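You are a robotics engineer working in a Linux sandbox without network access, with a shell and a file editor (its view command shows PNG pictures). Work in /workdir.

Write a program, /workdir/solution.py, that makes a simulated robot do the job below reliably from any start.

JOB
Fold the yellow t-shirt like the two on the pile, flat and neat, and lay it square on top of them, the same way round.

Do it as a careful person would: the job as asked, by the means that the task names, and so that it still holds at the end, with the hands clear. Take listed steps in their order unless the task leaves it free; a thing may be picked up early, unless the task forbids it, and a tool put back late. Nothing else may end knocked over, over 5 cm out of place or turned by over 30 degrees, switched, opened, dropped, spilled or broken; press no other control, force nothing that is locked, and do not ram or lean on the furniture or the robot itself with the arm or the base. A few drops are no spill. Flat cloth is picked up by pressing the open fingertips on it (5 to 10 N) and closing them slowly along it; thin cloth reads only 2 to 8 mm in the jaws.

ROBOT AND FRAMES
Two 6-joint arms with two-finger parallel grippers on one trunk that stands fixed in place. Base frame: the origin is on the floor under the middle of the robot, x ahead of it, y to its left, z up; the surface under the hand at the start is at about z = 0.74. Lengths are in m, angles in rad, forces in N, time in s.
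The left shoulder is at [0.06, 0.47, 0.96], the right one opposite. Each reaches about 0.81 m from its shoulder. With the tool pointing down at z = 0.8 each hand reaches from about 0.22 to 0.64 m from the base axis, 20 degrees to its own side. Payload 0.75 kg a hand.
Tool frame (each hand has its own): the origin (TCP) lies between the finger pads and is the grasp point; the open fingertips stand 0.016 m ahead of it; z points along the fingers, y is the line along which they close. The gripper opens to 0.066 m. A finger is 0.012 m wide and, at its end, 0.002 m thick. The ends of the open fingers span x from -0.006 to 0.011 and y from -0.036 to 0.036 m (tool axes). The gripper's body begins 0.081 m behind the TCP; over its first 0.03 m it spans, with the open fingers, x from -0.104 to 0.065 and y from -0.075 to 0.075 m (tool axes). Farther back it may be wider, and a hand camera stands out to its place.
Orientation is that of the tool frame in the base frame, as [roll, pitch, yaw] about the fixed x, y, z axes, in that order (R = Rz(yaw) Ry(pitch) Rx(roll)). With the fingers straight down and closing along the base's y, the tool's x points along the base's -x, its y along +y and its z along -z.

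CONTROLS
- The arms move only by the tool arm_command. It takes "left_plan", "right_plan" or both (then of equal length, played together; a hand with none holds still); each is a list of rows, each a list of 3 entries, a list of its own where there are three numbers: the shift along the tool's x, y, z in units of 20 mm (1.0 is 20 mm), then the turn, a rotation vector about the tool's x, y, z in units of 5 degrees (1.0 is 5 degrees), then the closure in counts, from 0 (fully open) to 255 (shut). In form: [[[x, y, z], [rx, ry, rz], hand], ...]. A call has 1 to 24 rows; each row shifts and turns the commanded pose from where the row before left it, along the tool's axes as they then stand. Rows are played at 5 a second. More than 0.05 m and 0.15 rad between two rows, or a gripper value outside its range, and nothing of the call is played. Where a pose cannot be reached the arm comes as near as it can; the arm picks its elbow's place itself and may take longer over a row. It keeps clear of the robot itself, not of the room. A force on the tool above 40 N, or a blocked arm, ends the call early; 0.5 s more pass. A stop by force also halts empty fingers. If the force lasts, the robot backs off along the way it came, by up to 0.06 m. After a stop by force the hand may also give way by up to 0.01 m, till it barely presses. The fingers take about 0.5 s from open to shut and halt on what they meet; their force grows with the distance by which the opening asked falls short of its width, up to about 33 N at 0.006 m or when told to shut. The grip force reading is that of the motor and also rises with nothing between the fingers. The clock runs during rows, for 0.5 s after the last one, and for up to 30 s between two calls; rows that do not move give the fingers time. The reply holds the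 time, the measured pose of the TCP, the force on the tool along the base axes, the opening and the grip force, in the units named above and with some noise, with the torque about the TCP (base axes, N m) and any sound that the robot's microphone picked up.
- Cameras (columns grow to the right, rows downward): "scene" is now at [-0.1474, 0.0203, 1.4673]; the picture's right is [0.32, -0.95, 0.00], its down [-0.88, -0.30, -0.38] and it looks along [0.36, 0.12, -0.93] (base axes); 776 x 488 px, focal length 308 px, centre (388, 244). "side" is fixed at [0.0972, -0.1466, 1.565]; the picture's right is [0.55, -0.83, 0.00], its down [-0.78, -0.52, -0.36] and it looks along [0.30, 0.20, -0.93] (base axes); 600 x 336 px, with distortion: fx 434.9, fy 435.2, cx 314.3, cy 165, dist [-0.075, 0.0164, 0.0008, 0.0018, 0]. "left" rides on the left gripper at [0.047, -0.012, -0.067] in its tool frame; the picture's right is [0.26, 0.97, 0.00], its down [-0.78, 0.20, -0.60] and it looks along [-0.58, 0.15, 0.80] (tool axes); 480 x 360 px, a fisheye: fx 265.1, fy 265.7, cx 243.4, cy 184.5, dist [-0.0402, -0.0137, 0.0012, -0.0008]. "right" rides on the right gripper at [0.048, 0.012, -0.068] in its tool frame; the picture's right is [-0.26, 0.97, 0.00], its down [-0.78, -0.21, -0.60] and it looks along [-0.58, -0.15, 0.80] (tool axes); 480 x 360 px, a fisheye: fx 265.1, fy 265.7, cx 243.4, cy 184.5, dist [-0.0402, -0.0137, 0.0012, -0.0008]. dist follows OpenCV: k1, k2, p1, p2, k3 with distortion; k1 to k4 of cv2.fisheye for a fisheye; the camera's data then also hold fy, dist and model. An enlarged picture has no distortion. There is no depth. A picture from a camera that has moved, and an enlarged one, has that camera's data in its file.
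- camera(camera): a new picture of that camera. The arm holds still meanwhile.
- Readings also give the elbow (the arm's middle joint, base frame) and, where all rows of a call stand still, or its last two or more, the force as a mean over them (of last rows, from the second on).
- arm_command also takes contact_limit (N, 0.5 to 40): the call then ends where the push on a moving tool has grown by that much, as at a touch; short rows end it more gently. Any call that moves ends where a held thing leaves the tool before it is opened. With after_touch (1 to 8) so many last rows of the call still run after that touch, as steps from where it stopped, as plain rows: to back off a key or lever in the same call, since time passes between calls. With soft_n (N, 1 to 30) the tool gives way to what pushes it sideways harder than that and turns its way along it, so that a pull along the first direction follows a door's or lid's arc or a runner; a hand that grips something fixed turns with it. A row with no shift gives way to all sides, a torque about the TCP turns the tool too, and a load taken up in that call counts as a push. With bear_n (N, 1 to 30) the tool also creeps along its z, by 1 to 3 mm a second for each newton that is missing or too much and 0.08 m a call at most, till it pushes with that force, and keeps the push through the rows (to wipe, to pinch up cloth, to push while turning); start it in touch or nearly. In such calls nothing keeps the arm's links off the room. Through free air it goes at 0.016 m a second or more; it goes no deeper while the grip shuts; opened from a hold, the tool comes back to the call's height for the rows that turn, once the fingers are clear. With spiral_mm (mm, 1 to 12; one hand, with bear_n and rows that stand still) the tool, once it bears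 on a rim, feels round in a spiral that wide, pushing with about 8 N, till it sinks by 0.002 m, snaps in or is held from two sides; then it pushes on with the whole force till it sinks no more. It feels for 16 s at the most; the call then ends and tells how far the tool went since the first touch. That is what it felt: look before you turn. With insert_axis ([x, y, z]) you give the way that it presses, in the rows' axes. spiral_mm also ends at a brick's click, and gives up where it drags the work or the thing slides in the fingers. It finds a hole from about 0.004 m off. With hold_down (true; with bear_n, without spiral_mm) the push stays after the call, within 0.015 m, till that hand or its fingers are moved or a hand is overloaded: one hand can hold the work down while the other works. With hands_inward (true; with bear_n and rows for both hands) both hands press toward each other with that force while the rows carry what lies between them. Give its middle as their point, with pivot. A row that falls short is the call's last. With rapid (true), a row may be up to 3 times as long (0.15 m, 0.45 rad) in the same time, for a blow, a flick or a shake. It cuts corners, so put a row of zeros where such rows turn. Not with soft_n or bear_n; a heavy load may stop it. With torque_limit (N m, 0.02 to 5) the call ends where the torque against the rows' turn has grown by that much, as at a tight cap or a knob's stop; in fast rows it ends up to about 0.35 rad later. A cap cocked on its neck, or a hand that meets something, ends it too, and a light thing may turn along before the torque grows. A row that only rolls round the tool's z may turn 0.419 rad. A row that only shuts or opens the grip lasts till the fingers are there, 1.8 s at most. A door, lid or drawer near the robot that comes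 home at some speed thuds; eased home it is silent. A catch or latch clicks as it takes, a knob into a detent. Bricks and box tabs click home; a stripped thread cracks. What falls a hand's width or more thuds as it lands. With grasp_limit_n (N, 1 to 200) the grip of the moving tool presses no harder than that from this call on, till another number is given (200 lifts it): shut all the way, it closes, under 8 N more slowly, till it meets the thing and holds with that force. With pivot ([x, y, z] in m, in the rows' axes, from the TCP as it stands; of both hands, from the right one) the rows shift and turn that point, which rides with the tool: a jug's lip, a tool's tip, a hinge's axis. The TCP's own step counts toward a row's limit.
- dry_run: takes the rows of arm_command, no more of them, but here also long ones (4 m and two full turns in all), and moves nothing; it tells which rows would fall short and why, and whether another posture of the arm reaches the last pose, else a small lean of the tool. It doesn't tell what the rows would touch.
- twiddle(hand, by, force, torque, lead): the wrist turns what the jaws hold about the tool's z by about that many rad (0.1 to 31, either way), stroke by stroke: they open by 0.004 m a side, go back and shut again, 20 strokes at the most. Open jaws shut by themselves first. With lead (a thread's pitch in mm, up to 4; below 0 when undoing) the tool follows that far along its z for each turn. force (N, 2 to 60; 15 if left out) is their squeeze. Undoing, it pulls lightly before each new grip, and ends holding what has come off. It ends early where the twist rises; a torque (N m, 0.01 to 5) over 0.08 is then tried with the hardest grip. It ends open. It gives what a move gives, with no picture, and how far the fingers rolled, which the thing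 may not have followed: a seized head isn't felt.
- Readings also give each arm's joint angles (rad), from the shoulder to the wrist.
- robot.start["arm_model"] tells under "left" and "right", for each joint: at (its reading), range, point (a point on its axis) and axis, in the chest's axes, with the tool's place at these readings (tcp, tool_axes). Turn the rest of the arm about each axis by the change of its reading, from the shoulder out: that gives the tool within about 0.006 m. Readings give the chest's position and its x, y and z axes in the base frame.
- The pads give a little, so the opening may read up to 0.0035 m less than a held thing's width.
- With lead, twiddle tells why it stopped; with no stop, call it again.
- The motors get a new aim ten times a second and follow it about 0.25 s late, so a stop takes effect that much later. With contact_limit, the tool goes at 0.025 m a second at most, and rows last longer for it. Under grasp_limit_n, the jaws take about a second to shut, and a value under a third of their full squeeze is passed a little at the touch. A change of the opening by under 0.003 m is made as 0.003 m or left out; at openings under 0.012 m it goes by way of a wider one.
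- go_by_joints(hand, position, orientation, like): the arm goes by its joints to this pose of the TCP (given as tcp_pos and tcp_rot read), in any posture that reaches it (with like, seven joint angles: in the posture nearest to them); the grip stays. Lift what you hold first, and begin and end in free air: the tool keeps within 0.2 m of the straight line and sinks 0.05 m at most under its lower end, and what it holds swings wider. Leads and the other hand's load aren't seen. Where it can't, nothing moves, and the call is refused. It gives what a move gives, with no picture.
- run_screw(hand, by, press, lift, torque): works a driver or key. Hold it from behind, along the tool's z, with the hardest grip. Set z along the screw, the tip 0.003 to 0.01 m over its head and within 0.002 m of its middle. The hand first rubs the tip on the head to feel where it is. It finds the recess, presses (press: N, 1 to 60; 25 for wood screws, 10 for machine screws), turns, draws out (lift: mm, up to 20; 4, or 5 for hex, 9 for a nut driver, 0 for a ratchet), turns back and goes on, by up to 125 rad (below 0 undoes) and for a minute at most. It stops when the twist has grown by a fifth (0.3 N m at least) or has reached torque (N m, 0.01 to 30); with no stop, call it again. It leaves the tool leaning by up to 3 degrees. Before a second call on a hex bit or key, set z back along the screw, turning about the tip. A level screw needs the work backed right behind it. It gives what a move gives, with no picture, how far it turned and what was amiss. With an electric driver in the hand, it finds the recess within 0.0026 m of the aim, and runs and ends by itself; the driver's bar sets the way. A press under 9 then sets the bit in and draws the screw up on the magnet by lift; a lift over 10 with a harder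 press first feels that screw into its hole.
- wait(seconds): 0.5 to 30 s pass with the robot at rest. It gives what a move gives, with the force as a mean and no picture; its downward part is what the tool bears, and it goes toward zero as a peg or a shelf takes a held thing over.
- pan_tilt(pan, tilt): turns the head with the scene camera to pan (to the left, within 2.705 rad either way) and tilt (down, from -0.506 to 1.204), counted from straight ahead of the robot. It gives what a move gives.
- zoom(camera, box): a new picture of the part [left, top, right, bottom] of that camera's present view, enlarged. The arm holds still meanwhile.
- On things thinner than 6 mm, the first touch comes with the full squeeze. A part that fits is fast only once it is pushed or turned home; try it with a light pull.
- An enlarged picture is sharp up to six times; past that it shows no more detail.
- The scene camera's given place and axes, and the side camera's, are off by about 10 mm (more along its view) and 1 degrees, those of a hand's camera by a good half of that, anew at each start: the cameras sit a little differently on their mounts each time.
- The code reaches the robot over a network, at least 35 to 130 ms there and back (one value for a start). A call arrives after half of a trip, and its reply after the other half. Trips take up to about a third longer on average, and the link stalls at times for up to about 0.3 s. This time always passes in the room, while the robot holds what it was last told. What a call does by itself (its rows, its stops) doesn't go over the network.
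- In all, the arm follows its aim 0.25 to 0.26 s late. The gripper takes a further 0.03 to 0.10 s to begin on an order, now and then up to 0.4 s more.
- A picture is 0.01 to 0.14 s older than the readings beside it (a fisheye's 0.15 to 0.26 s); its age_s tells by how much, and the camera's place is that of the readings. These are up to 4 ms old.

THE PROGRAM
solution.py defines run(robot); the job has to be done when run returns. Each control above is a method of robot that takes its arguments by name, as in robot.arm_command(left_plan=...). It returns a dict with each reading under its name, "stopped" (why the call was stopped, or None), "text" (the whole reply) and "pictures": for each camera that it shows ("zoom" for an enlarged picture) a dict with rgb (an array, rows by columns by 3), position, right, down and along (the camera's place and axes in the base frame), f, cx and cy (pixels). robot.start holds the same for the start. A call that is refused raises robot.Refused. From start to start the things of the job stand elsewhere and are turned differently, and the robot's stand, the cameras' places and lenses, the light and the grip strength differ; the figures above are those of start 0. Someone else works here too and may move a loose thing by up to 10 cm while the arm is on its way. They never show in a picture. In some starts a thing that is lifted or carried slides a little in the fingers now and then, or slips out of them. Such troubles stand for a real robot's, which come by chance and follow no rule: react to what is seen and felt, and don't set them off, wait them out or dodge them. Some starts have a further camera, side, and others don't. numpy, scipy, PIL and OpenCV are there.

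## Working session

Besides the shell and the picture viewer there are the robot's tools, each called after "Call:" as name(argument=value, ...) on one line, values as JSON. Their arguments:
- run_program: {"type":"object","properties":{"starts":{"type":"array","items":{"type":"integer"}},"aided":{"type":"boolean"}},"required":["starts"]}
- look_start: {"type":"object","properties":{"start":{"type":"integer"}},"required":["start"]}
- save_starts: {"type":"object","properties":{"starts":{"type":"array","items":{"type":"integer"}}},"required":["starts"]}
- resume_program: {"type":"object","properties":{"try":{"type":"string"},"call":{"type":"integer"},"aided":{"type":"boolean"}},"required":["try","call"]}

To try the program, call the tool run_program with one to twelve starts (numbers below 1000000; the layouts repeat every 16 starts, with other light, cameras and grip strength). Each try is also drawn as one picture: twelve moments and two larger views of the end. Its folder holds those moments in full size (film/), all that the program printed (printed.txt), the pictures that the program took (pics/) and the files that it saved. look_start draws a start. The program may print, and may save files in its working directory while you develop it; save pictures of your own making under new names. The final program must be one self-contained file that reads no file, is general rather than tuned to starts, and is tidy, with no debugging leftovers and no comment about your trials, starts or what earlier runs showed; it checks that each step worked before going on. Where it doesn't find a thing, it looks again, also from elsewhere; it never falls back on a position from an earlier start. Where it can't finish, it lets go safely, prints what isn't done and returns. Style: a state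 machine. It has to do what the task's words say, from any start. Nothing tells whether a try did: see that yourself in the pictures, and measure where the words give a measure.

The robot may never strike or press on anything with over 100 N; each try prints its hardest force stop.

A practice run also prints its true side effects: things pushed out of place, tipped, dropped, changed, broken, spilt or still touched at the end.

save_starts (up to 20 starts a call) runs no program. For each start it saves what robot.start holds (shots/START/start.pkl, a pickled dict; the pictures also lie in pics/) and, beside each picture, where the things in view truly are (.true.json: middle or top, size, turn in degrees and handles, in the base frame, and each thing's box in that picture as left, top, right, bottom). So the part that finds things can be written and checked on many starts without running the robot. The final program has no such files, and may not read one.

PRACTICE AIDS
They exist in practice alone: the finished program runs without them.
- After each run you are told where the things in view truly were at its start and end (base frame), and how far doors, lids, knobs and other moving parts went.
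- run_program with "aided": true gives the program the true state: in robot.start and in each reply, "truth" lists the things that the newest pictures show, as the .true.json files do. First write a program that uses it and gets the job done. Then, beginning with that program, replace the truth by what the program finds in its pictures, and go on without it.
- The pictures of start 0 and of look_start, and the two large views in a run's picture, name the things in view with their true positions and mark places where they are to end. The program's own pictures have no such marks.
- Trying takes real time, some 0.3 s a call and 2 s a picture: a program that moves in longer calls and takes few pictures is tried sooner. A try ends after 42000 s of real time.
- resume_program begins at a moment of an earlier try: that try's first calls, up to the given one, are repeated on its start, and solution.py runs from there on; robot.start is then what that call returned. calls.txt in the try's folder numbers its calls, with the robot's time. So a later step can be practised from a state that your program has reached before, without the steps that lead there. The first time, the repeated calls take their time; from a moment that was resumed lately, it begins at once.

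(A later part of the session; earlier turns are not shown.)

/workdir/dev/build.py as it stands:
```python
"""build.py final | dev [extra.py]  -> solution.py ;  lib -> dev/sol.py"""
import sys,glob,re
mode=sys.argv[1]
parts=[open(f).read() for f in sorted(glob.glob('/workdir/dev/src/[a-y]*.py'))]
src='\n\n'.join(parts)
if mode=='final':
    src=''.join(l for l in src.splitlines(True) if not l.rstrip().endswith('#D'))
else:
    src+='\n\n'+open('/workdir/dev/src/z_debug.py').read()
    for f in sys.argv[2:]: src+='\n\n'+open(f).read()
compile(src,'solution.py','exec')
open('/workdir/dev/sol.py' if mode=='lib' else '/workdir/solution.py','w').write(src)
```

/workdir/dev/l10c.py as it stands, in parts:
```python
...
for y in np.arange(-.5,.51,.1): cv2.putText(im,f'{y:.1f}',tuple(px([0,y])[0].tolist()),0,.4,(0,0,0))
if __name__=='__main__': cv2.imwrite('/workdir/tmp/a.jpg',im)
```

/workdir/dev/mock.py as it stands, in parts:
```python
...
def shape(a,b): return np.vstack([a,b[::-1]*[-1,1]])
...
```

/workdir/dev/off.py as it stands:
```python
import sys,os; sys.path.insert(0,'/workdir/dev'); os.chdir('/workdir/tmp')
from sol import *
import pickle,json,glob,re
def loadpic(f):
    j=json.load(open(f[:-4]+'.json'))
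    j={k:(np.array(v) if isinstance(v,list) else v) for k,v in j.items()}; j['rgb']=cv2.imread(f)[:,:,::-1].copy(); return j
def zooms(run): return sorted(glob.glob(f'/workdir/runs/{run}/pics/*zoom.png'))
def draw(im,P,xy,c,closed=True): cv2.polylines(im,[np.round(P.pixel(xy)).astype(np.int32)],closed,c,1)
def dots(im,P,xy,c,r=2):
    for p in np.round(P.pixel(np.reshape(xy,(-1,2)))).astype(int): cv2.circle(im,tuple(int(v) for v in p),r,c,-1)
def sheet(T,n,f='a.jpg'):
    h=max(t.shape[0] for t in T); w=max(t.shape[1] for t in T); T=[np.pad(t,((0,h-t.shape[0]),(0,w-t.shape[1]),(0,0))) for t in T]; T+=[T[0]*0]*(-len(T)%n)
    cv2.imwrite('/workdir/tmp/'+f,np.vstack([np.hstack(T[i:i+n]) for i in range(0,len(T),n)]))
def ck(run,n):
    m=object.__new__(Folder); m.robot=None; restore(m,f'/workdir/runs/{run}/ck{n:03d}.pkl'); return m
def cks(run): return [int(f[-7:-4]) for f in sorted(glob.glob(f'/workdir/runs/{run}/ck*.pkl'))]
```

```bash
cd /workdir; sed -n 361,710p dev/src/f_machine.py; cat dev/src/z_debug.py dev/x_e.py
```

```text
        frame, grips = self.frame, []
        for side in SIDES:
            place = frame.world([side * HEM_GRIP, self.shirt.end_edge(frame, 1, side * HEM_GRIP) - 0.03])
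            grips.append(crease_grip(place, frame.v, -side * frame.u, 0.9))
        self.pinch(self.for_both(grips))
        self.spot, self.span = hem_spot(self.table, self.pile), self.arms.span() + 0.004
        log("   spot", self.spot.origin, self.spot.v, self.span)  #D
        self.lift(0.1)
        self.carry([(0.2, 0.3), (0.12, 0.42)])
        keep(self.zoom_on(self.spot.world([0, 0.15]), 0.25, 0.25).rgb, "hang")  #D
        self.check_hold()
        self.carry([(-0.02, 0.41), (-0.02, 0.38), (0.035, 0.33), (LENGTH - 0.05, 0.04), (LENGTH - 0.02, 0.015)])
        self.let_go({hand: self.spot.v for hand in HANDS})
        return self.assess

    # ------------------------------------------------------------ states: folding the sides under

    def crease_grips(self, slack, side, collar_hand, hem_hand):
        grips = {}
        for hand, frame, end, station in ((collar_hand, self.collar, -1, 0.06),
                                          (hem_hand, self.frame, 1, LENGTH - 0.04)):
            u = side * np.clip(self.shirt.side_edge(frame, side, station, station)[0] - 0.014, 0.055, CREASE)
            place = frame.world([u, self.shirt.end_edge(frame, end, u) - end * 0.023])
            grips[hand] = crease_grip(place, -side * frame.u, -end * frame.v, slack)
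        return grips

    def edge_grips(self, side, collar_hand, hem_hand):
        frame, grips = self.frame, {}
        for hand, end in ((collar_hand, -1), (hem_hand, 1)):
            v = self.shirt.end_edge(frame, end, side * 0.04) - end * 0.035
            place = frame.world([side * (self.shirt.side_edge(frame, side, v, v)[0] - 0.025), v])
            grips[hand] = loose_grip(place, frame.v, -side * frame.u)
        return grips

    def take_lengthwise(self, sides, grips_for, spot_for, worst_spot=np.inf):
        """Pinches both ends of the side that suits the hands best; tells whether there was a way to do so."""
        options = []
        for side, hands in itertools.product(sides, (HANDS, HANDS[::-1])):
            grips = grips_for(side, *hands)
            postures = choose_postures(grips, self.pile)
            if postures and (grips["left"].meet - grips["right"].meet)[1] > -0.1:
                spot, cost = spot_for(self.table, self.pile, side, *hands)
                log("   option", side, hands[0], f"{cost_of(postures.values()):.2f} {cost:.2f}", spot.origin, spot.v)  #D
                if spot.v @ self.frame.v > 0 and cost < worst_spot:
                    options.append((cost_of(postures.values()) + 10 * cost, side, grips, spot))
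        if options:
            _, self.side, grips, self.spot = min(options, key=lambda option: option[0])
            self.pinch(grips)
            turn = Rotation.from_rotvec(UP * wrap(angle_of(self.spot.v) - angle_of(self.frame.v)))
            self.rots = {hand: turn * self.arms.aim[hand].rot for hand in grips}
            self.lookout = self.assess
        return bool(options)

    def hang_by_crease(self):
        """Takes the shirt at both ends of the line along which one side is to be folded under."""
        for slack in (CREASE_SLACK, 1.0, 1.5):
            if self.take_lengthwise(self.open_sides, functools.partial(self.crease_grips, slack), strip_spot):
                return self.stretch_crease
        return self.choose_opening if self.open_sides == SIDES else self.assess

    def stretch_crease(self):
        """Draws the crease out just over the table, then lets the shirt hang from it and draws it taut."""
        self.lift(0.08)
        for span in np.linspace(max(self.arms.span(), CREASE_SPAN - 0.054), CREASE_SPAN, 4):
            self.span = span
            self.along_crease([(0.04, 0.08)])
            if self.arms.span() < span - 0.02 and self.openings < MOST_OPENINGS:
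                return self.drop_crease
        self.along_crease([(0.04, 0.2), TUCK[0]])
        while self.arms.span() > self.span - 0.014 and self.span < LENGTH - 0.02:
            self.span += 0.014
            self.along_crease(TUCK[:1])
        log("   span", self.arms.span(), "asked", self.span)  #D
        return self.tuck_sides

    def drop_crease(self):
        """Lets go of a crease that is taut too soon: a hand holds a hidden pleat, so the shirt is to be spread anew."""
        self.span, self.openings, self.held_pleat = self.arms.span() - 0.01, self.openings + 1, True
        self.along_crease([(0.01, 0.05), (-0.02, 0.02)])
        self.let_go_crease()
        if self.open_sides != SIDES:
            return self.assess
        self.look()
        self.ends = self.shirt.widest_points(self.spot)
        return self.hang_by_ends

    def tuck_sides(self):
        """Lays the far side down, the body over it, and the held side under the body."""
        extra = TUCK_EXTRA if self.open_sides == SIDES else RETUCK_EXTRA
        self.along_crease([(u, height + extra) for u, height in TUCK[1:TUCK_TURN]]
                          + [(u + extra, height) for u, height in TUCK[TUCK_TURN:]], 0.18)
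        self.lookout, self.tucks = self.check_strip, self.tucks + 1
        self.may_retuck = self.tucks < MOST_TUCKS
        self.let_go_crease()
        return self.check_strip

    def check_strip(self):
        """Measures the strip; a crooked one is tucked anew."""
        self.see_pile(self.look(0.008))
        box = Box(self.shirt.outline, self.spot.v)
        self.frame = Frame(box.frame.world([0.0, box.frame.local(box.outline)[:, 1].min()]), box.frame.v)
        self.width, length = box.size
        edges = np.array([self.shirt.side_edge(self.frame, side, 0.06, LENGTH - 0.04) for side in SIDES])
        log("   strip", box.size, self.frame.origin, self.frame.v, "ends", *[f"{self.shirt.end_edge(self.frame, e, 0.0):.3f}" for e in (-1, 1)])  #D
        for edge in edges: log("   edge", (1000 * edge[::3]).round())  #D
        collar = self.shirt.collar(self.frame); log("   strip collar", collar.score, self.frame.local(collar.frame.origin), "print", self.frame.local(self.shirt.print_centre))  #D
        if length < LENGTH - 0.05 or self.width > 2 * HALF_WIDTH - 0.05 or not self.shirt.shows_print:
            return self.assess
        bumps = max(from_line(edge).max() for edge in edges)
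        off_middle = abs(self.frame.local(self.shirt.print_centre)[0] - PRINT_OFFSET)
        log(f"   bumps {bumps:.3f} off middle {off_middle:.3f}")  #D
        taper = np.ptp(edges.sum(0)); log(f"   taper {taper:.3f}")  #D
        widest = STRIP_WIDTHS[1] + (RETUCKED_WIDER if self.tucks > 1 else 0.0)
        is_good = (STRIP_WIDTHS[0] < self.width < widest and np.ptp(edges.sum(0)) < 0.035
                   and bumps < 0.015 and off_middle < 0.025)
        is_good = is_good and self.tucks >= globals().get("FORCE_TUCKS", 0)  #D
        if self.may_retuck and not is_good:
            return self.hang_by_edge
        self.may_retuck = False
        return self.fetch_pile if np.linalg.norm(self.shift) > 0.01 and self.pushes < MOST_PUSHES else self.take_strip

    def hang_by_edge(self):
        """Takes a crooked strip at both ends of one long edge; where it cannot, the strip stays as it is."""
        if self.take_lengthwise(SIDES, self.edge_grips, unfolding_spot, 0.2):
            return self.unfold_side
        self.may_retuck = False
        return self.check_strip

    def unfold_side(self):
        """Lets the strip hang from its edge, so that the other side falls open, and lays it down so."""
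        self.span = self.arms.span() + 0.03
        self.lift(0.08)
        self.along_crease([(-0.04, 0.22), UNFOLD[0]])
        self.along_crease(UNFOLD[1:], 0.18)
        self.lookout = self.check_side
        self.let_go_crease()
        return self.check_side

    def check_side(self):
        """Sees whether that side lies open, with a straight edge and the collar in its place."""
        self.see_pile(self.look())
        side, frame = -self.side, Box(self.shirt.outline, self.spot.v).frame
        hem = self.shirt.end_edge(frame, 1, 0.0)
        edge = self.shirt.side_edge(frame, side, hem - 0.16, hem - 0.04)
        self.frame = Frame(frame.world([side * (np.median(edge) - HALF_WIDTH), hem - LENGTH]), frame.v)
        self.collar, score = self.shirt.collar(self.frame)
        log("   side", (1000 * edge).round(), "collar", score, self.frame.local(self.collar.origin), "area", self.shirt.area)  #D
        if score > 0.005 and self.shirt.shows_print and np.ptp(edge) < 0.025:
            self.open_sides = [side]
            return self.hang_by_crease
        return self.assess

    # ------------------------------------------------------------ states: stacking

    def fetch_pile(self):
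        """Slides the pile to where both hands reach over it."""
        self.home = self.home or self.pile.frame
        self.push_pile(Frame(self.pile.frame.origin + self.shift, self.pile.frame.v))
        return self.check_strip

    def take_strip(self):
        """Takes the strip by both sides at half its length."""
        frame, grips = self.frame, {}
        for hand, side in sides_for(frame.v).items():
            edge = self.shirt.side_edge(frame, side, HALF_LENGTH - 0.01, HALF_LENGTH + 0.01).mean()
            grips[hand] = fold_grip(frame.world([side * (edge - 0.023), HALF_LENGTH]), frame.v, -side * frame.u)
        self.pinch(grips)
        self.span = np.linalg.norm(grips["left"].meet - grips["right"].meet) + 0.012
        toe_in = -np.r_[frame.v, 0.0] * np.interp(self.width, *TOE_IN)
        self.rots = {hand: Rotation.from_rotvec(side * toe_in) * self.arms.aim[hand].rot
                     for hand, side in sides_for(frame.v).items()}
        return self.lay_on_pile

    def lay_on_pile(self):
        """Lifts the strip, so that it hangs folded in half, and lays it on the pile, collar first."""
        self.lookout = self.assess
        self.hold_fold(self.frame, [(HALF_LENGTH, 0.15), (HALF_LENGTH, 0.27)])
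        keep(self.zoom_on(self.frame.world([0, .2]), 0.14, 0.17).rgb, "packet")  #D
        seen = self.pile_in(self.zoom_on_table())
        if seen and np.abs(seen.size - self.pile.size).max() < 0.01 and seen.frame.v @ self.pile.frame.v > 0.8:
            log("   pile again", seen.frame.origin - self.pile.frame.origin)  #D
            if np.linalg.norm(seen.frame.origin - self.pile.frame.origin) > 0.015:
                self.pile = seen
        pile, path = self.pile.frame, [(v, PILE_HEIGHT + height) for v, height in STACK]
        self.hold_fold(pile, path[:STACK_TOUCH])
        keep(self.zoom_on(pile.origin, 0.16, 0.15).rgb, "over"); dump("over", (self.zoom_on(pile.origin, 0.18, 0.1).picture, {h: tuple(self.arms.measured(h)) for h in HANDS}))  #D
        self.check_hold()
        try:
            self.hold_fold(pile, path[STACK_TOUCH:], 0.15, self.arms.height("left") - self.arms.height("right"))
        except StepFailed:
            if min(map(self.arms.height, HANDS)) > PILE_HEIGHT + 0.07:
                raise
        keep(self.zoom_on(pile.origin, 0.15, 0.06).rgb, "laid")  #D
        self.lookout = self.check_pile
        self.let_go({hand: side * pile.u for hand, side in sides_for(pile.v).items()}, sweep=0.045, opening=0.03)
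        return self.flatten

    def flatten(self):
        """Pats down the ridge that the two grips have left along the fold."""
        self.see_packet(); dump("unpatted", self.shirt.plan.view.picture)  #D
        frame, hand = self.pile.frame, nearer_hand(self.pile.frame.origin)
        side = sides_for(frame.v)[hand]
        self.park(set(HANDS) - {hand})
        rot = tool_rotation(angle_of(-side * frame.u), STEEPEST_PITCH)
        pats = [Waypoint(at(frame.world([side * u, RIDGE]), PILE_HEIGHT + height), rot)
                for u in (0.06, -0.06, -0.025, 0.025) for height in (0.07, 0.009, 0.009, 0.07)]
        self.arms.move({hand: [Waypoint(pats[0].tip + 0.05 * UP, rot)]})
        self.arms.move({hand: pats}, 0.12)
        return self.check_pile

    def check_pile(self):
        """Measures the folded shirt against the pile."""
        packet, pile = self.see_packet(), self.pile
        low, high = extent_of(packet.outline, pile.frame) - extent_of(pile.outline, pile.frame)
        sticking_out = -depth_in(packet.corners(), packet.outline).min()
        log("   result size", high - low, "low", low, "high", high, "turn", np.degrees(wrap(angle_of(packet.frame.v) - angle_of(pile.frame.v))).round(), f"out {sticking_out:.3f}")  #D
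        log_packet(self)  #D
        self.is_stacked, self.undone = True, None
        if np.abs([low, high, high - low]).max() > SIZE_TOLERANCE:
            self.undone = "the folded shirt does not lie square on the pile"
        if sticking_out > STICKING_TOLERANCE or not self.shirt.shows_print:
            self.undone = "the shirt on the pile is not folded neatly"
        return self.finish

    def finish(self):
        """Takes the hands away, once the pile stands where it stood."""
        self.lookout = self.finish
        if self.home:
            self.pushes = 0
            return self.return_pile
        self.park()
        return None

    def return_pile(self):
        """Slides the pile back, and again while it is seen beside its place."""
        home, self.home = self.home, None
        self.push_pile(home)
        if self.is_stacked:
            self.pile.frame = self.see_packet().frame
        else:
            self.see_pile(self.look())
        across, along = np.abs(self.pile.frame.local(home.origin))
        log("   home", self.pile.frame.local(home.origin), np.degrees(wrap(angle_of(home.v) - angle_of(self.pile.frame.v))))  #D
        if across > max(0.025, along) and self.pushes < MOST_PUSHES:
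            self.home = home
            return self.return_pile
        if np.hypot(across, along) > 0.05:
            self.undone = self.undone or "the pile is not back in its place"
        return self.finish

    # ------------------------------------------------------------ states: when a step has failed

    def slide_shirt(self):
        """Slides the shirt under the open fingertips of one hand: a heap by its middle, a flat one by its front."""
        shift = sliding_shift(self.wanted, self.shirt.outline, self.table, self.pile)
        log("   slide", shift)  #D
        if shift is None:
            return self.draw_out
        frame, options = Frame(self.shirt.centre, shift), []
        front = self.shirt.end_edge(frame, 1, 0.0) - 0.04 if self.shirt.area > 0.045 else 0.0
        for back, hand in itertools.product(np.arange(0, front + 0.06, 0.02), HANDS):
            place = frame.world([0.0, front - back])
            start, end = (postures_for(hand, loose_grip(xy, frame.u, frame.v), self.pile)
                          for xy in (place, place + shift))
            if start and end:
                options.append((start[0].cost + end[0].cost + 40 * back, hand, start[0]))
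        if not options:
            return self.draw_out
        _, hand, (_, place, rot) = min(options, key=lambda option: option[0])
        self.arms.move({hand: [Waypoint(at(place, 0.11), rot, 0.06), Waypoint(at(place, 0.045))]})
        self.touch_down({hand: at(place, 0.0)})
        level = self.pressing_level(hand) + 0.002
        self.arms.move({hand: [Waypoint(at(place + share * shift, level)) for share in (0.0, 1.1)]}, 0.08)
        self.lift(0.1, [hand])
        return self.lookout

    def draw_out(self):
        """Lifts the shirt with one hand, by an end that this hand reaches well."""
        options = []
        for end, hand in itertools.product(self.shirt.outline[::8], HANDS):
            grip = edge_grip(end, self.shirt.way_out(end), 0.022)
            for posture in postures_for(hand, grip, self.pile)[:1]:
                options.append((posture.cost - 15 * np.linalg.norm(end - self.shirt.centre), hand, grip))
        if not options:
            raise GiveUp("the shirt lies beyond the reach of both hands, so it is not folded")
        _, hand, grip = min(options, key=lambda option: option[0])
        self.lookout = self.assess
        self.pinch({hand: grip})
        self.lift(0.15, [hand])
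        return self.recover

    def recover(self):
        """Lays down slack what hangs from the hands, drawn out over the table; one hand, unless they stand abreast."""
        hanging = [hand for hand in HANDS if self.arms.holds(hand) and self.arms.height(hand) > 0.1]
        if not hanging or not self.pile:
            return self.release
        self.spot = opening_spot(self.table, self.pile, SLEEVE_SPAN)
        ahead, abreast, _ = self.arms.aim["left"].tip - self.arms.aim["right"].tip
        if len(hanging) == 2 and abreast > abs(ahead):
            self.span = self.arms.span() - 0.04
            self.carry([(-0.27, 0.32), (-0.22, 0.2), (-0.06, 0.025)])
        else:
            holder = max(hanging, key=lambda hand: self.arms.aim[hand].tip[0])
            self.park(set(HANDS) - {holder})
            for span, place in ((-0.15, (-0.1, 0.36)), (SLEEVE_SPAN, (-0.06, 0.025))):
                self.span = span
                self.carry([place], [holder])
        return self.release

    def release(self):
        """Opens both hands, takes them away, and looks again unless too much has failed."""
        for hand, side in zip(HANDS, SIDES):
            tip = self.arms.aim[hand].tip + [0.0, 0.025 * side, 0.03]
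            raised = at(tip, max(tip[2] - TABLE_Z, 0.15))
            with contextlib.suppress(StepFailed):
                self.arms.move({hand: [Waypoint(opening=0.032), Waypoint(tip), Waypoint(raised)]})
        for hand in HANDS:
            self.arms.go_by_joints(hand, PARKED[hand])
        if self.failures >= MOST_FAILURES:
            return self.finish
        return self.lookout if self.table is not None else self.survey

    def run(self):
        state = self.survey
        state = getattr(self, 'first', state)  #D
        while state and self.failures < MOST_FAILURES + 3:
            try:
                checkpoint(self, state)  #D
                state = state()
            except GiveUp as reason:
                self.undone, state = str(reason), self.finish
            except Exception as failure:        # whatever it was, the hands have to let go safely
                log("   FAILED", failure, '' if isinstance(failure, StepFailed) else __import__('traceback').format_exc())  #D
                print(f"{state.__name__} failed: {failure}")
                self.failures += 1
                if isinstance(failure, NotFound):
                    self.table = None
                if isinstance(failure, OutOfReach) and self.failures < MOST_FAILURES:
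                    self.wanted, state = failure.choices, self.slide_shirt
                else:
                    state = self.release if state == self.recover else self.recover
        print(f"Not done: {self.undone}." if self.undone else "The shirt lies folded on the pile.")


def run(robot):
    Folder(robot).run()
import time as _time, os as _os, pickle as _pickle
np.set_printoptions(precision=3, suppress=True, linewidth=200)
_t0 = _time.time(); _logf = open('log.txt', 'a'); _shots = []
def log(*a): print(*a, file=_logf, flush=True)
def log_move(arms, rows):
    r = arms.reading
    log(f"  . t={r['time_s']} real={_time.time()-_t0:.0f} n={len(rows)}", *[f"{h[0]}:{arms.measured(h).tip} lag{np.round(arms.lag(h)*1000).astype(int)} F{np.round(r[h+'_ft_force']).astype(int)} o={r[h+'_opening']*1000:.1f}" for h in rows[0]])
def log_truth(reply, tag=''):
    t = [x for x in reply.get('truth') or [] if 'own_corners' in x]
    if 'PILES' in globals(): log('   piles', [(x['name'][:8], x['centre'], x.get('yaw')) for x in reply.get('truth') or [] if 'own_corners' not in x])
    if t: log('   truth', tag, t[0]['own_corners'], t[0]['neck'], 'open', t[0]['lies_open'], 'top', t[0]['top_z'], 'corners', [c[:2] for c in t[0]['corners']])
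    b = [x for x in reply.get('truth') or [] if 'blue' in x['name']]
    if t and b and np.linalg.norm(np.subtract(t[0]['centre'], b[0]['centre'])) < 0.09:
        f = Frame(b[0]['centre'][:2], -heading(np.radians(b[0]['yaw'] + 90)))
        log('   TRUE on pile: corners', (1000 * f.local(t[0]['corners'])).round().tolist(), 'centre', (1000 * f.local(t[0]['centre'])).round(), 'neck', (1000 * f.local(t[0]['neck'])).round(), 'own', (1000 * f.local(t[0]['own_corners'])).round().tolist(), 'top', t[0]['top_z'], 'pile', b[0]['centre'], b[0]['yaw'])
def keep(rgb, tag='', S=390):
    im = np.ascontiguousarray(rgb[:, :, ::-1]); cv2.imwrite(f'v{len(_shots):02d}_{tag.split(" ")[0]}.jpg', im); k = min(S/im.shape[1], S/im.shape[0])
    im = cv2.resize(im, None, fx=k, fy=k, interpolation=cv2.INTER_AREA)[:S, :S]
    o = np.zeros((S, S, 3), np.uint8); o[:im.shape[0], :im.shape[1]] = im
    cv2.putText(o, f"{len(_shots)} {tag}", (3, 14), 0, .48, (255, 0, 0), 2); _shots.append(o)
    t = _shots + [o*0]*(-len(_shots) % 4)
    cv2.imwrite('mont0.jpg', np.vstack([np.hstack(t[i:i+4]) for i in range(0, len(t), 4)]))
def dump(name, obj): _pickle.dump(obj, open(name + '.pkl', 'wb'))
def start_no():
    import re; return int(re.search(r'start(\d+)', _os.getcwd()).group(1))
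class Counted:
    def __init__(s, r, n=0): s.r = r; s.start = r.start; s.n = n; s.last = r.start; s.Refused = getattr(r, 'Refused', Exception)
    def __getattr__(s, k):
        def f(**kw):
            out = getattr(s.r, k)(**kw); s.n += 1; s.last = out; return out
        return f
def show(m, tag=None):
    P = m.shirt.plan; im = P.rgb.copy()
    if m.pile: cv2.polylines(im, [np.round(P.pixel(m.pile.corners())).astype(np.int32)], True, (255, 0, 0), 1)
    keep(im, tag or m.state_name); log_truth(m.robot.last, 'look')
def checkpoint(m, state):
    m.state_name = state.__name__; n = getattr(m.robot, 'n', 0)
    log(f"STATE {state.__name__} call={n} t={m.arms.reading['time_s']} real={_time.time()-_t0:.0f}")
    def plain(x):
        if isinstance(x, (Waypoint, Grip)): return (type(x).__name__, tuple(x))
        if type(x) is tuple: return tuple(map(plain, x))
        if isinstance(x, (Frame, Box, Shirt, Plan, View, Arms)): return (type(x).__name__, {k: plain(v) for k, v in vars(x).items() if k not in ('robot', 'xy')})
        if isinstance(x, dict): return {k: plain(v) for k, v in x.items()}
        return x
    dump(f'ck{n:03d}', {k: plain(v.__name__ if k == 'lookout' else v) for k, v in vars(m).items() if k not in ('robot', 'head_poses', 'choices', 'first')})
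def restore(m, path):
    def rich(x):
        if isinstance(x, tuple) and len(x) == 2 and isinstance(x[0], str):
            if x[0] in ('Waypoint', 'Grip'): return globals()[x[0]](*x[1])
            o = object.__new__(globals()[x[0]]); vars(o).update(rich(x[1]))
            if x[0] == 'Plan':
                st = (o.count - np.arange(2*o.count))*o.cell; o.xy = np.stack(np.meshgrid(o.centre[0]+st, o.centre[1]+st, indexing='ij'), -1)
            return o
        if isinstance(x, dict): return {k: rich(v) for k, v in x.items()}
        if type(x) is tuple: return tuple(map(rich, x))
        return x
    vars(m).update(rich(_pickle.load(open(path, 'rb')))); m.arms.robot = m.robot
    if isinstance(getattr(m, 'lookout', 0), str): m.lookout = getattr(m, m.lookout)
    return getattr(m, m.state_name, None)

class Still:
    """answers moves with the present reading, to rebuild the commanded pose after a resume"""
    def __init__(s, r): s.r = r
    def arm_command(s, **k): return s.r
def resumed(robot, run, n, ck=None):
    c = Counted(robot, n); m = Folder(c) if 'left_tcp_pos' in robot.start else None
    if m is None: c.start = c.wait(seconds=.5); m = Folder(c)
    reading = c.start; state = restore(m, f'/workdir/runs/{run}/ck{(n if ck is None else ck):03d}.pkl'); m.arms.reading = reading
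    return m, state
def go(m, state, stop=(), limit=60):
    global checkpoint
    plain, t0 = checkpoint, m.arms.reading['time_s']
    def checkpoint(m, state):
        plain(m, state)
        if state.__name__ in stop or m.arms.reading['time_s'] > t0 + limit: raise KeyboardInterrupt
    m.first = state
    try: m.run()
    except KeyboardInterrupt: pass
    except Exception:
        import traceback; log(traceback.format_exc())

def log_packet(m):
    f = m.pile.frame; S = m.shirt
    log("   packet edges L", (1000 * S.side_edge(f, -1, -0.07, 0.07)[::2]).round(), "R", (1000 * S.side_edge(f, 1, -0.07, 0.07)[::2]).round(), "ends", [[round(1000 * S.end_edge(f, e, u)) for u in (-.06, 0, .06)] for e in (-1, 1)], "print", (1000 * f.local(S.print_centre)).round())
def variant():
    k = int(open('/workdir/tmp/cnt').read()); open('/workdir/tmp/cnt', 'w').write(str(k + 1)); log('VARIANT', k); return k

def hand_views(m, grips):
    if 'HAND_VIEWS' not in globals(): return
    out = {h: (m.robot.camera(camera=h)['pictures'][h], tuple(m.arms.measured(h)), m.arms.offset[h]) for h in grips}
    dump(f'hv{m.robot.n:03d}', dict(views=out, outline=m.shirt.outline, state=m.state_name))
def one_hand(m,k):
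    m.look(0.016)
    box=Box(m.shirt.outline,m.frame.v); f=box.frame; log('packet',box.size,f.origin,f.v)
    edge=f.world([0,m.shirt.end_edge(f,1,0.0)])
    if k==0: grip=Grip(edge-f.v*.02,f.v,.056,.004,.1,0.0,-.004*f.v,.006,.5)
    else: grip=Grip(edge-f.v*.03,f.v,.064,.012,.1,0.0,-.004*f.v,.006,.8)
    m.pinch({'right':grip}); rot=m.arms.aim['right'].rot; p=m.arms.aim['right'].tip
    m.arms.move({'right':[Waypoint(at(f.world([0,0.0]),.13)),Waypoint(at(f.world([0,-.08]),.27))]})
    keep(m.zoom_on(f.world([0,-.08]),.14,.17).rgb,'packet')
    pile=m.pile.frame; rot=Rotation.from_rotvec(UP*wrap(angle_of(pile.v)-angle_of(f.v)))*rot
    way=[Waypoint(at(pile.world([0,v]),PILE_HEIGHT+h),rot) for v,h in STACK]
    m.arms.move({'right':way[:2]}); keep(m.zoom_on(pile.origin,.16,.15).rgb,'over')
    m.arms.move({'right':way[2:]},.15); keep(m.zoom_on(pile.origin,.15,.06).rgb,'laid')
    m.let_go({'right':pile.v},sweep=.03,opening=.04)
    m.state_name='flatten'; m.flatten(); m.check_pile()
def run(robot):
    k=variant()
    try:
        m,s=resumed(robot,'084_start303',58)
        f=Frame(m.frame.world([0,.17]),m.frame.v)
        m.hold_fold(m.frame,[(HALF_LENGTH,.15),(HALF_LENGTH,.27)])
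        m.hold_fold(f,STACK[:2]); m.hold_fold(f,STACK[2:],.15)
        m.let_go({hand: side * f.u for hand, side in sides_for(f.v).items()}, sweep=0.045, opening=0.03)
        one_hand(m,k)
    except Exception:
        import traceback; log(traceback.format_exc())
```

```bash
cd /workdir/dev; python3 build.py final; cd ..; wc -l solution.py; python3 -m py_compile solution.py && python3 -m pyflakes solution.py 2>/dev/null; grep -n "#D\|log(\|keep(\|dump(" solution.py; rm -rf dev/src_088; cp -r dev/src dev/src_088; cat dev/ends.py | head -50
```

```text
1714 solution.py
470:    return np.log(cv2.GaussianBlur(rgb.astype(np.float32), (0, 0), blur) + 8).transpose(2, 0, 1)
from off import *
R=[]
for r in sys.argv[1:]:
  for d in sorted(glob.glob(f'/workdir/runs/{r}_*')):
    run=d.split('/')[-1]; L=open(d+'/log.txt').read()
    m=re.search(r'result size \[(.*?)\] low \[(.*?)\] high \[(.*?)\] turn (\S+) out (\S+)',L)
    n=re.findall(r'STATE (?:finish|square_up) call=(\d+)',L)
    if not m or not n: continue
    M=ck(run,int(n[0])); f=M.pile.frame
    c=M.shirt.collar(Frame(f.world([0,-.1]),f.v)); cu=f.local(c.frame.origin)
    pr=f.local(M.shirt.print_centre)
    sp=re.findall(r'strip collar \S+ \[\s*(\S+)\s+\S+\s*\] print \[\s*(\S+)',L)[-1]
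    s,lo,hi=[np.array(list(map(float,g.split())))*1000 for g in m.groups()[:3]]
    row=[int(run[9:])%16,*s,*lo,*hi,float(m.group(4)),*(cu*1000),*(pr*1000),float(sp[0])*1000,float(sp[1])*1000,laying_margin(f)*1000,np.degrees(angle_of(-f.v))]
    R.append(row+[int(run[9:])])
R=np.array(sorted(R))
print('lay  dw  dl  lou lov hiu hiv turn cu  cv  pu  pv  scu spu marg yaw start')
for r in R: print(*[f'{x:4.0f}' for x in r],sep='')
print(*[f'{x:4.0f}' for x in R.mean(0)],sep=''); print(*[f'{x:4.0f}' for x in R.std(0)],sep='')
```

Call:
run_program(starts=[314,315,316,317,318,319,320,321,322,323,324,325], aided=false)

```text
start 314: the program ran to its end; ended at 15 s after 13 calls; force stops 0; side effects: none; picture: runs/088_start314/film.png
truly, at the start (base frame, m): yellow t-shirt middle [0.506, -0.108, 0.763], its own corners (two of the hem, then the upper outer ends) [[0.456, -0.032, 0.742], [0.426, -0.118, 0.755], [0.444, -0.191, 0.751], [0.589, -0.039, 0.741]], the middle of its top edge [0.513, -0.22, 0.755], 24% lying open; folded blue t-shirt middle [0.356, -0.332, 0.77], turned -130.0 degrees; folded red t-shirt middle [0.365, -0.331, 0.75], turned -133.0 degrees
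truly, at the end (base frame, m): yellow t-shirt middle [0.506, -0.108, 0.763], its own corners (two of the hem, then the upper outer ends) [[0.456, -0.032, 0.742], [0.426, -0.118, 0.755], [0.444, -0.191, 0.751], [0.589, -0.039, 0.741]], the middle of its top edge [0.513, -0.22, 0.755], 24% lying open; folded blue t-shirt middle [0.356, -0.332, 0.77], turned -130.0 degrees; folded red t-shirt middle [0.365, -0.331, 0.75], turned -133.0 degrees
Not done: the hands reach too little of the table to fold the shirt beside the pile.

start 315: the program ran to its end; ended at 132 s after 88 calls; force stops 0; side effects: none; picture: runs/088_start315/film.png
truly, at the start (base frame, m): yellow t-shirt middle [0.419, 0.001, 0.763], its own corners (two of the hem, then the upper outer ends) [[0.33, 0.018, 0.742], [0.371, -0.064, 0.755], [0.435, -0.102, 0.752], [0.428, 0.108, 0.741]], the middle of its top edge [0.504, -0.073, 0.755], 24% lying open; folded blue t-shirt middle [0.34, -0.284, 0.77], turned -104.0 degrees; folded red t-shirt middle [0.344, -0.281, 0.75], turned -106.0 degrees
truly, at the end (base frame, m): yellow t-shirt middle [0.338, -0.286, 0.794], its own corners (two of the hem, then the upper outer ends) [[0.417, -0.285, 0.786], [0.382, -0.318, 0.798], [0.397, -0.307, 0.791], [0.383, -0.312, 0.789]], the middle of its top edge [0.437, -0.309, 0.782], 31% lying open; folded blue t-shirt middle [0.346, -0.285, 0.77], turned -105.0 degrees; folded red t-shirt middle [0.349, -0.289, 0.75], turned -106.0 degrees
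The shirt lies folded on the pile.

start 316: the program ran to its end; ended at 151 s after 97 calls; force stops 0; side effects: none; picture: runs/088_start316/film.png
truly, at the start (base frame, m): yellow t-shirt middle [0.398, 0.009, 0.763], its own corners (two of the hem, then the upper outer ends) [[0.308, 0.024, 0.742], [0.352, -0.057, 0.755], [0.418, -0.093, 0.752], [0.403, 0.117, 0.741]], the middle of its top edge [0.486, -0.062, 0.755], 24% lying open; folded blue t-shirt middle [0.447, -0.284, 0.77], turned -83.0 degrees; folded red t-shirt middle [0.452, -0.275, 0.75], turned -85.0 degrees
truly, at the end (base frame, m): yellow t-shirt middle [0.451, -0.3, 0.795], its own corners (two of the hem, then the upper outer ends) [[0.533, -0.238, 0.793], [0.564, -0.343, 0.786], [0.464, -0.252, 0.806], [0.49, -0.311, 0.792]], the middle of its top edge [0.543, -0.295, 0.799], 27% lying open; folded blue t-shirt middle [0.452, -0.304, 0.77], turned -79.0 degrees; folded red t-shirt middle [0.457, -0.299, 0.75], turned -81.0 degrees
The shirt lies folded on the pile.

start 317: the program ran to its end; ended at 106 s after 72 calls; force stops 0; side effects: none; picture: runs/088_start317/film.png
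truly, at the start (base frame, m): yellow t-shirt middle [0.327, 0.021, 0.763], its own corners (two of the hem, then the upper outer ends) [[0.236, 0.013, 0.742], [0.298, -0.055, 0.755], [0.37, -0.074, 0.752], [0.305, 0.126, 0.741]], the middle of its top edge [0.429, -0.027, 0.755], 24% lying open; folded blue t-shirt middle [0.348, -0.272, 0.77], turned -72.0 degrees; folded red t-shirt middle [0.351, -0.261, 0.75], turned -75.0 degrees
truly, at the end (base frame, m): yellow t-shirt middle [0.338, -0.262, 0.794], its own corners (two of the hem, then the upper outer ends) [[0.395, -0.173, 0.786], [0.441, -0.307, 0.785], [0.379, -0.229, 0.797], [0.364, -0.276, 0.792]], the middle of its top edge [0.425, -0.215, 0.782], 29% lying open; folded blue t-shirt middle [0.348, -0.272, 0.77], turned -72.0 degrees; folded red t-shirt middle [0.351, -0.261, 0.75], turned -75.0 degrees
The shirt lies folded on the pile.

start 318: the program ran to its end; ended at 118 s after 80 calls; force stops 1, the hardest at 41 N; side effects: none; picture: runs/088_start318/film.png
truly, at the start (base frame, m): yellow t-shirt middle [0.432, -0.044, 0.763], its own corners (two of the hem, then the upper outer ends) [[0.341, -0.05, 0.742], [0.401, -0.119, 0.755], [0.471, -0.138, 0.753], [0.413, 0.062, 0.741]], the middle of its top edge [0.532, -0.095, 0.755], 23% lying open; folded blue t-shirt middle [0.449, -0.237, 0.77], turned -83.0 degrees; folded red t-shirt middle [0.454, -0.228, 0.75], turned -85.0 degrees
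truly, at the end (base frame, m): yellow t-shirt middle [0.455, -0.235, 0.796], its own corners (two of the hem, then the upper outer ends) [[0.517, -0.187, 0.785], [0.527, -0.325, 0.787], [0.508, -0.197, 0.801], [0.492, -0.254, 0.8]], the middle of its top edge [0.554, -0.227, 0.774], 29% lying open; folded blue t-shirt middle [0.449, -0.237, 0.77], turned -83.0 degrees; folded red t-shirt middle [0.454, -0.228, 0.75], turned -85.0 degrees
open_heap failed: the shirt lies out of reach
The shirt lies folded on the pile.

start 319: the program ran to its end; ended at 252 s after 149 calls; force stops 0; side effects: none; picture: runs/088_start319/film.png
truly, at the start (base frame, m): yellow t-shirt middle [0.399, 0.098, 0.763], its own corners (two of the hem, then the upper outer ends) [[0.309, 0.112, 0.742], [0.353, 0.031, 0.755], [0.419, -0.005, 0.752], [0.404, 0.205, 0.741]], the middle of its top edge [0.487, 0.027, 0.755], 24% lying open; folded blue t-shirt middle [0.439, -0.136, 0.77], turned -84.0 degrees; folded red t-shirt middle [0.444, -0.128, 0.75], turned -86.0 degrees
truly, at the end (base frame, m): yellow t-shirt middle [0.436, -0.127, 0.796], its own corners (two of the hem, then the upper outer ends) [[0.523, -0.077, 0.787], [0.499, -0.201, 0.791], [0.528, -0.176, 0.782], [0.446, -0.163, 0.787]], the middle of its top edge [0.521, -0.051, 0.822], 27% lying open
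The shirt lies folded on the pile.

start 320: the program ran to its end; ended at 148 s after 103 calls; force stops 0; side effects: none; picture: runs/088_start320/film.png
truly, at the start (base frame, m): yellow t-shirt middle [0.369, -0.062, 0.763], its own corners (two of the hem, then the upper outer ends) [[0.282, -0.093, 0.742], [0.359, -0.142, 0.755], [0.434, -0.143, 0.752], [0.322, 0.035, 0.741]], the middle of its top edge [0.479, -0.083, 0.755], 24% lying open; folded blue t-shirt middle [0.355, -0.246, 0.77], turned -97.0 degrees; folded red t-shirt middle [0.36, -0.241, 0.75], turned -100.0 degrees
truly, at the end (base frame, m): yellow t-shirt middle [0.349, -0.245, 0.796], its own corners (two of the hem, then the upper outer ends) [[0.4, -0.214, 0.793], [0.396, -0.321, 0.79], [0.412, -0.253, 0.792], [0.396, -0.247, 0.788]], the middle of its top edge [0.444, -0.267, 0.782], 31% lying open; folded blue t-shirt middle [0.355, -0.246, 0.77], turned -97.0 degrees; folded red t-shirt middle [0.36, -0.241, 0.75], turned -100.0 degrees
open_heap failed: the shirt lies out of reach
Not done: the folded shirt does not lie square on the pile.

start 321: the program ran to its end; ended at 251 s after 158 calls; force stops 1, the hardest at 45 N; side effects: none; picture: runs/088_start321/film.png
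truly, at the start (base frame, m): yellow t-shirt middle [0.421, -0.038, 0.763], its own corners (two of the hem, then the upper outer ends) [[0.33, -0.032, 0.742], [0.38, -0.108, 0.755], [0.449, -0.139, 0.752], [0.416, 0.069, 0.741]], the middle of its top edge [0.514, -0.102, 0.755], 23% lying open; folded blue t-shirt middle [0.505, -0.319, 0.77], turned -74.0 degrees; folded red t-shirt middle [0.509, -0.309, 0.75], turned -77.0 degrees
truly, at the end (base frame, m): yellow t-shirt middle [0.494, -0.318, 0.795], its own corners (two of the hem, then the upper outer ends) [[0.558, -0.219, 0.796], [0.597, -0.339, 0.787], [0.509, -0.259, 0.797], [0.545, -0.347, 0.805]], the middle of its top edge [0.584, -0.307, 0.791], 26% lying open; folded blue t-shirt middle [0.507, -0.319, 0.77], turned -77.0 degrees; folded red t-shirt middle [0.511, -0.314, 0.75], turned -78.0 degrees
The shirt lies folded on the pile.

start 322: the program ran to its end; ended at 129 s after 84 calls; force stops 0; side effects: none; picture: runs/088_start322/film.png
truly, at the start (base frame, m): yellow t-shirt middle [0.468, 0.116, 0.763], its own corners (two of the hem, then the upper outer ends) [[0.377, 0.11, 0.742], [0.437, 0.041, 0.755], [0.509, 0.02, 0.752], [0.449, 0.222, 0.741]], the middle of its top edge [0.568, 0.065, 0.755], 24% lying open; folded blue t-shirt middle [0.538, -0.18, 0.77], turned -74.0 degrees; folded red t-shirt middle [0.541, -0.17, 0.75], turned -77.0 degrees
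truly, at the end (base frame, m): yellow t-shirt middle [0.529, -0.172, 0.796], its own corners (two of the hem, then the upper outer ends) [[0.587, -0.127, 0.793], [0.601, -0.217, 0.784], [0.539, -0.12, 0.812], [0.573, -0.17, 0.793]], the middle of its top edge [0.626, -0.15, 0.782], 28% lying open
The shirt lies folded on the pile.

start 323: the program ran to its end; ended at 104 s after 71 calls; force stops 0; side effects: none; picture: runs/088_start323/film.png
truly, at the start (base frame, m): yellow t-shirt middle [0.335, 0.007, 0.763], its own corners (two of the hem, then the upper outer ends) [[0.244, 0.0, 0.742], [0.305, -0.068, 0.755], [0.377, -0.089, 0.752], [0.315, 0.112, 0.741]], the middle of its top edge [0.436, -0.042, 0.755], 24% lying open; folded blue t-shirt middle [0.345, -0.295, 0.77], turned -80.0 degrees; folded red t-shirt middle [0.349, -0.286, 0.75], turned -83.0 degrees
truly, at the end (base frame, m): yellow t-shirt middle [0.335, -0.29, 0.795], its own corners (two of the hem, then the upper outer ends) [[0.404, -0.242, 0.79], [0.422, -0.297, 0.794], [0.383, -0.265, 0.796], [0.37, -0.321, 0.806]], the middle of its top edge [0.43, -0.275, 0.783], 28% lying open; folded blue t-shirt middle [0.345, -0.295, 0.77], turned -80.0 degrees; folded red t-shirt middle [0.349, -0.286, 0.75], turned -83.0 degrees
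The shirt lies folded on the pile.

start 324: the program ran to its end; ended at 104 s after 72 calls; force stops 0; side effects: none; picture: runs/088_start324/film.png
truly, at the start (base frame, m): yellow t-shirt middle [0.391, -0.001, 0.763], its own corners (two of the hem, then the upper outer ends) [[0.3, -0.007, 0.742], [0.36, -0.076, 0.755], [0.432, -0.097, 0.752], [0.372, 0.105, 0.741]], the middle of its top edge [0.491, -0.052, 0.755], 24% lying open; folded blue t-shirt middle [0.399, -0.245, 0.77], turned -92.0 degrees; folded red t-shirt middle [0.404, -0.24, 0.75], turned -95.0 degrees
truly, at the end (base frame, m): yellow t-shirt middle [0.394, -0.24, 0.795], its own corners (two of the hem, then the upper outer ends) [[0.465, -0.213, 0.788], [0.456, -0.281, 0.792], [0.446, -0.196, 0.801], [0.45, -0.258, 0.786]], the middle of its top edge [0.497, -0.247, 0.783], 29% lying open; folded blue t-shirt middle [0.399, -0.245, 0.77], turned -92.0 degrees; folded red t-shirt middle [0.404, -0.24, 0.75], turned -95.0 degrees
The shirt lies folded on the pile.

start 325: the program ran to its end; ended at 132 s after 84 calls; force stops 0; side effects: none; picture: runs/088_start325/film.png
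truly, at the start (base frame, m): yellow t-shirt middle [0.442, 0.005, 0.763], its own corners (two of the hem, then the upper outer ends) [[0.364, -0.043, 0.742], [0.45, -0.075, 0.755], [0.523, -0.06, 0.751], [0.375, 0.089, 0.741]], the middle of its top edge [0.554, 0.009, 0.755], 24% lying open; folded blue t-shirt middle [0.397, -0.277, 0.77], turned -92.0 degrees; folded red t-shirt middle [0.403, -0.272, 0.75], turned -94.0 degrees
truly, at the end (base frame, m): yellow t-shirt middle [0.407, -0.281, 0.795], its own corners (two of the hem, then the upper outer ends) [[0.471, -0.248, 0.784], [0.457, -0.344, 0.791], [0.476, -0.27, 0.788], [0.455, -0.298, 0.785]], the middle of its top edge [0.511, -0.279, 0.778], 30% lying open; folded blue t-shirt middle [0.408, -0.281, 0.77], turned -88.0 degrees; folded red t-shirt middle [0.415, -0.281, 0.75], turned -89.0 degrees
The shirt lies folded on the pile.
```

```bash
cd /workdir; ls runs/088_start319 runs/088_start319/pics | head -60; ls runs/088_start320/pics | tail -5
```

```text
runs/088_start319:
calls.txt
film
film.png
pics
printed.txt
solution.py

runs/088_start319/pics:
000_left.json
000_left.png
000_right.json
000_right.png
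000_scene.json
000_scene.png
000_side.json
000_side.png
003_scene.json
003_scene.png
004_zoom.json
004_zoom.png
006_zoom.json
006_zoom.png
008_zoom.json
008_zoom.png
011_zoom.json
011_zoom.png
012_zoom.json
012_zoom.png
013_zoom.json
013_zoom.png
015_zoom.json
015_zoom.png
035_zoom.json
035_zoom.png
036_zoom.json
036_zoom.png
037_zoom.json
037_zoom.png
039_zoom.json
039_zoom.png
059_zoom.json
059_zoom.png
060_zoom.json
060_zoom.png
061_zoom.json
061_zoom.png
063_zoom.json
063_zoom.png
077_zoom.json
077_zoom.png
078_zoom.json
078_zoom.png
079_zoom.json
079_zoom.png
081_zoom.json
081_zoom.png
102_zoom.json
102_zoom.png
103_zoom.json
106_zoom.png
123_zoom.json
123_zoom.png
124_zoom.json
124_zoom.png
```

```bash
cd /workdir; cat > dev/lastpics.py <<'E'
import sys,glob,cv2,numpy as np,os
run=sys.argv[1]; tiles=[]; S=400
for d in sorted(glob.glob(f'/workdir/runs/{run}_*')):
    fs=sorted(glob.glob(d+'/pics/*_zoom.png'))
    if not fs: continue
    im=cv2.imread(fs[-1]); cv2.imwrite(d+'/last.jpg',im); h,w=im.shape[:2]; k=S/max(h,w); im=cv2.resize(im,None,fx=k,fy=k,interpolation=cv2.INTER_AREA)
    o=np.zeros((S,S,3),np.uint8); o[:im.shape[0],:im.shape[1]]=im[:S,:S]
    cv2.putText(o,d.split('start')[-1],(3,16),0,.6,(0,0,255),2); tiles.append(o)
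tiles+=[tiles[0]*0]*(-len(tiles)%4)
cv2.imwrite('/workdir/tmp/a.jpg',np.vstack([np.hstack(tiles[i:i+4]) for i in range(0,len(tiles),4)]))
E
python3 dev/lastpics.py 088; mkdir -p keep; for s in 319 320 314; do cp -r runs/088_start$s/pics keep/088_$s; done
```

```text
(no output)
```

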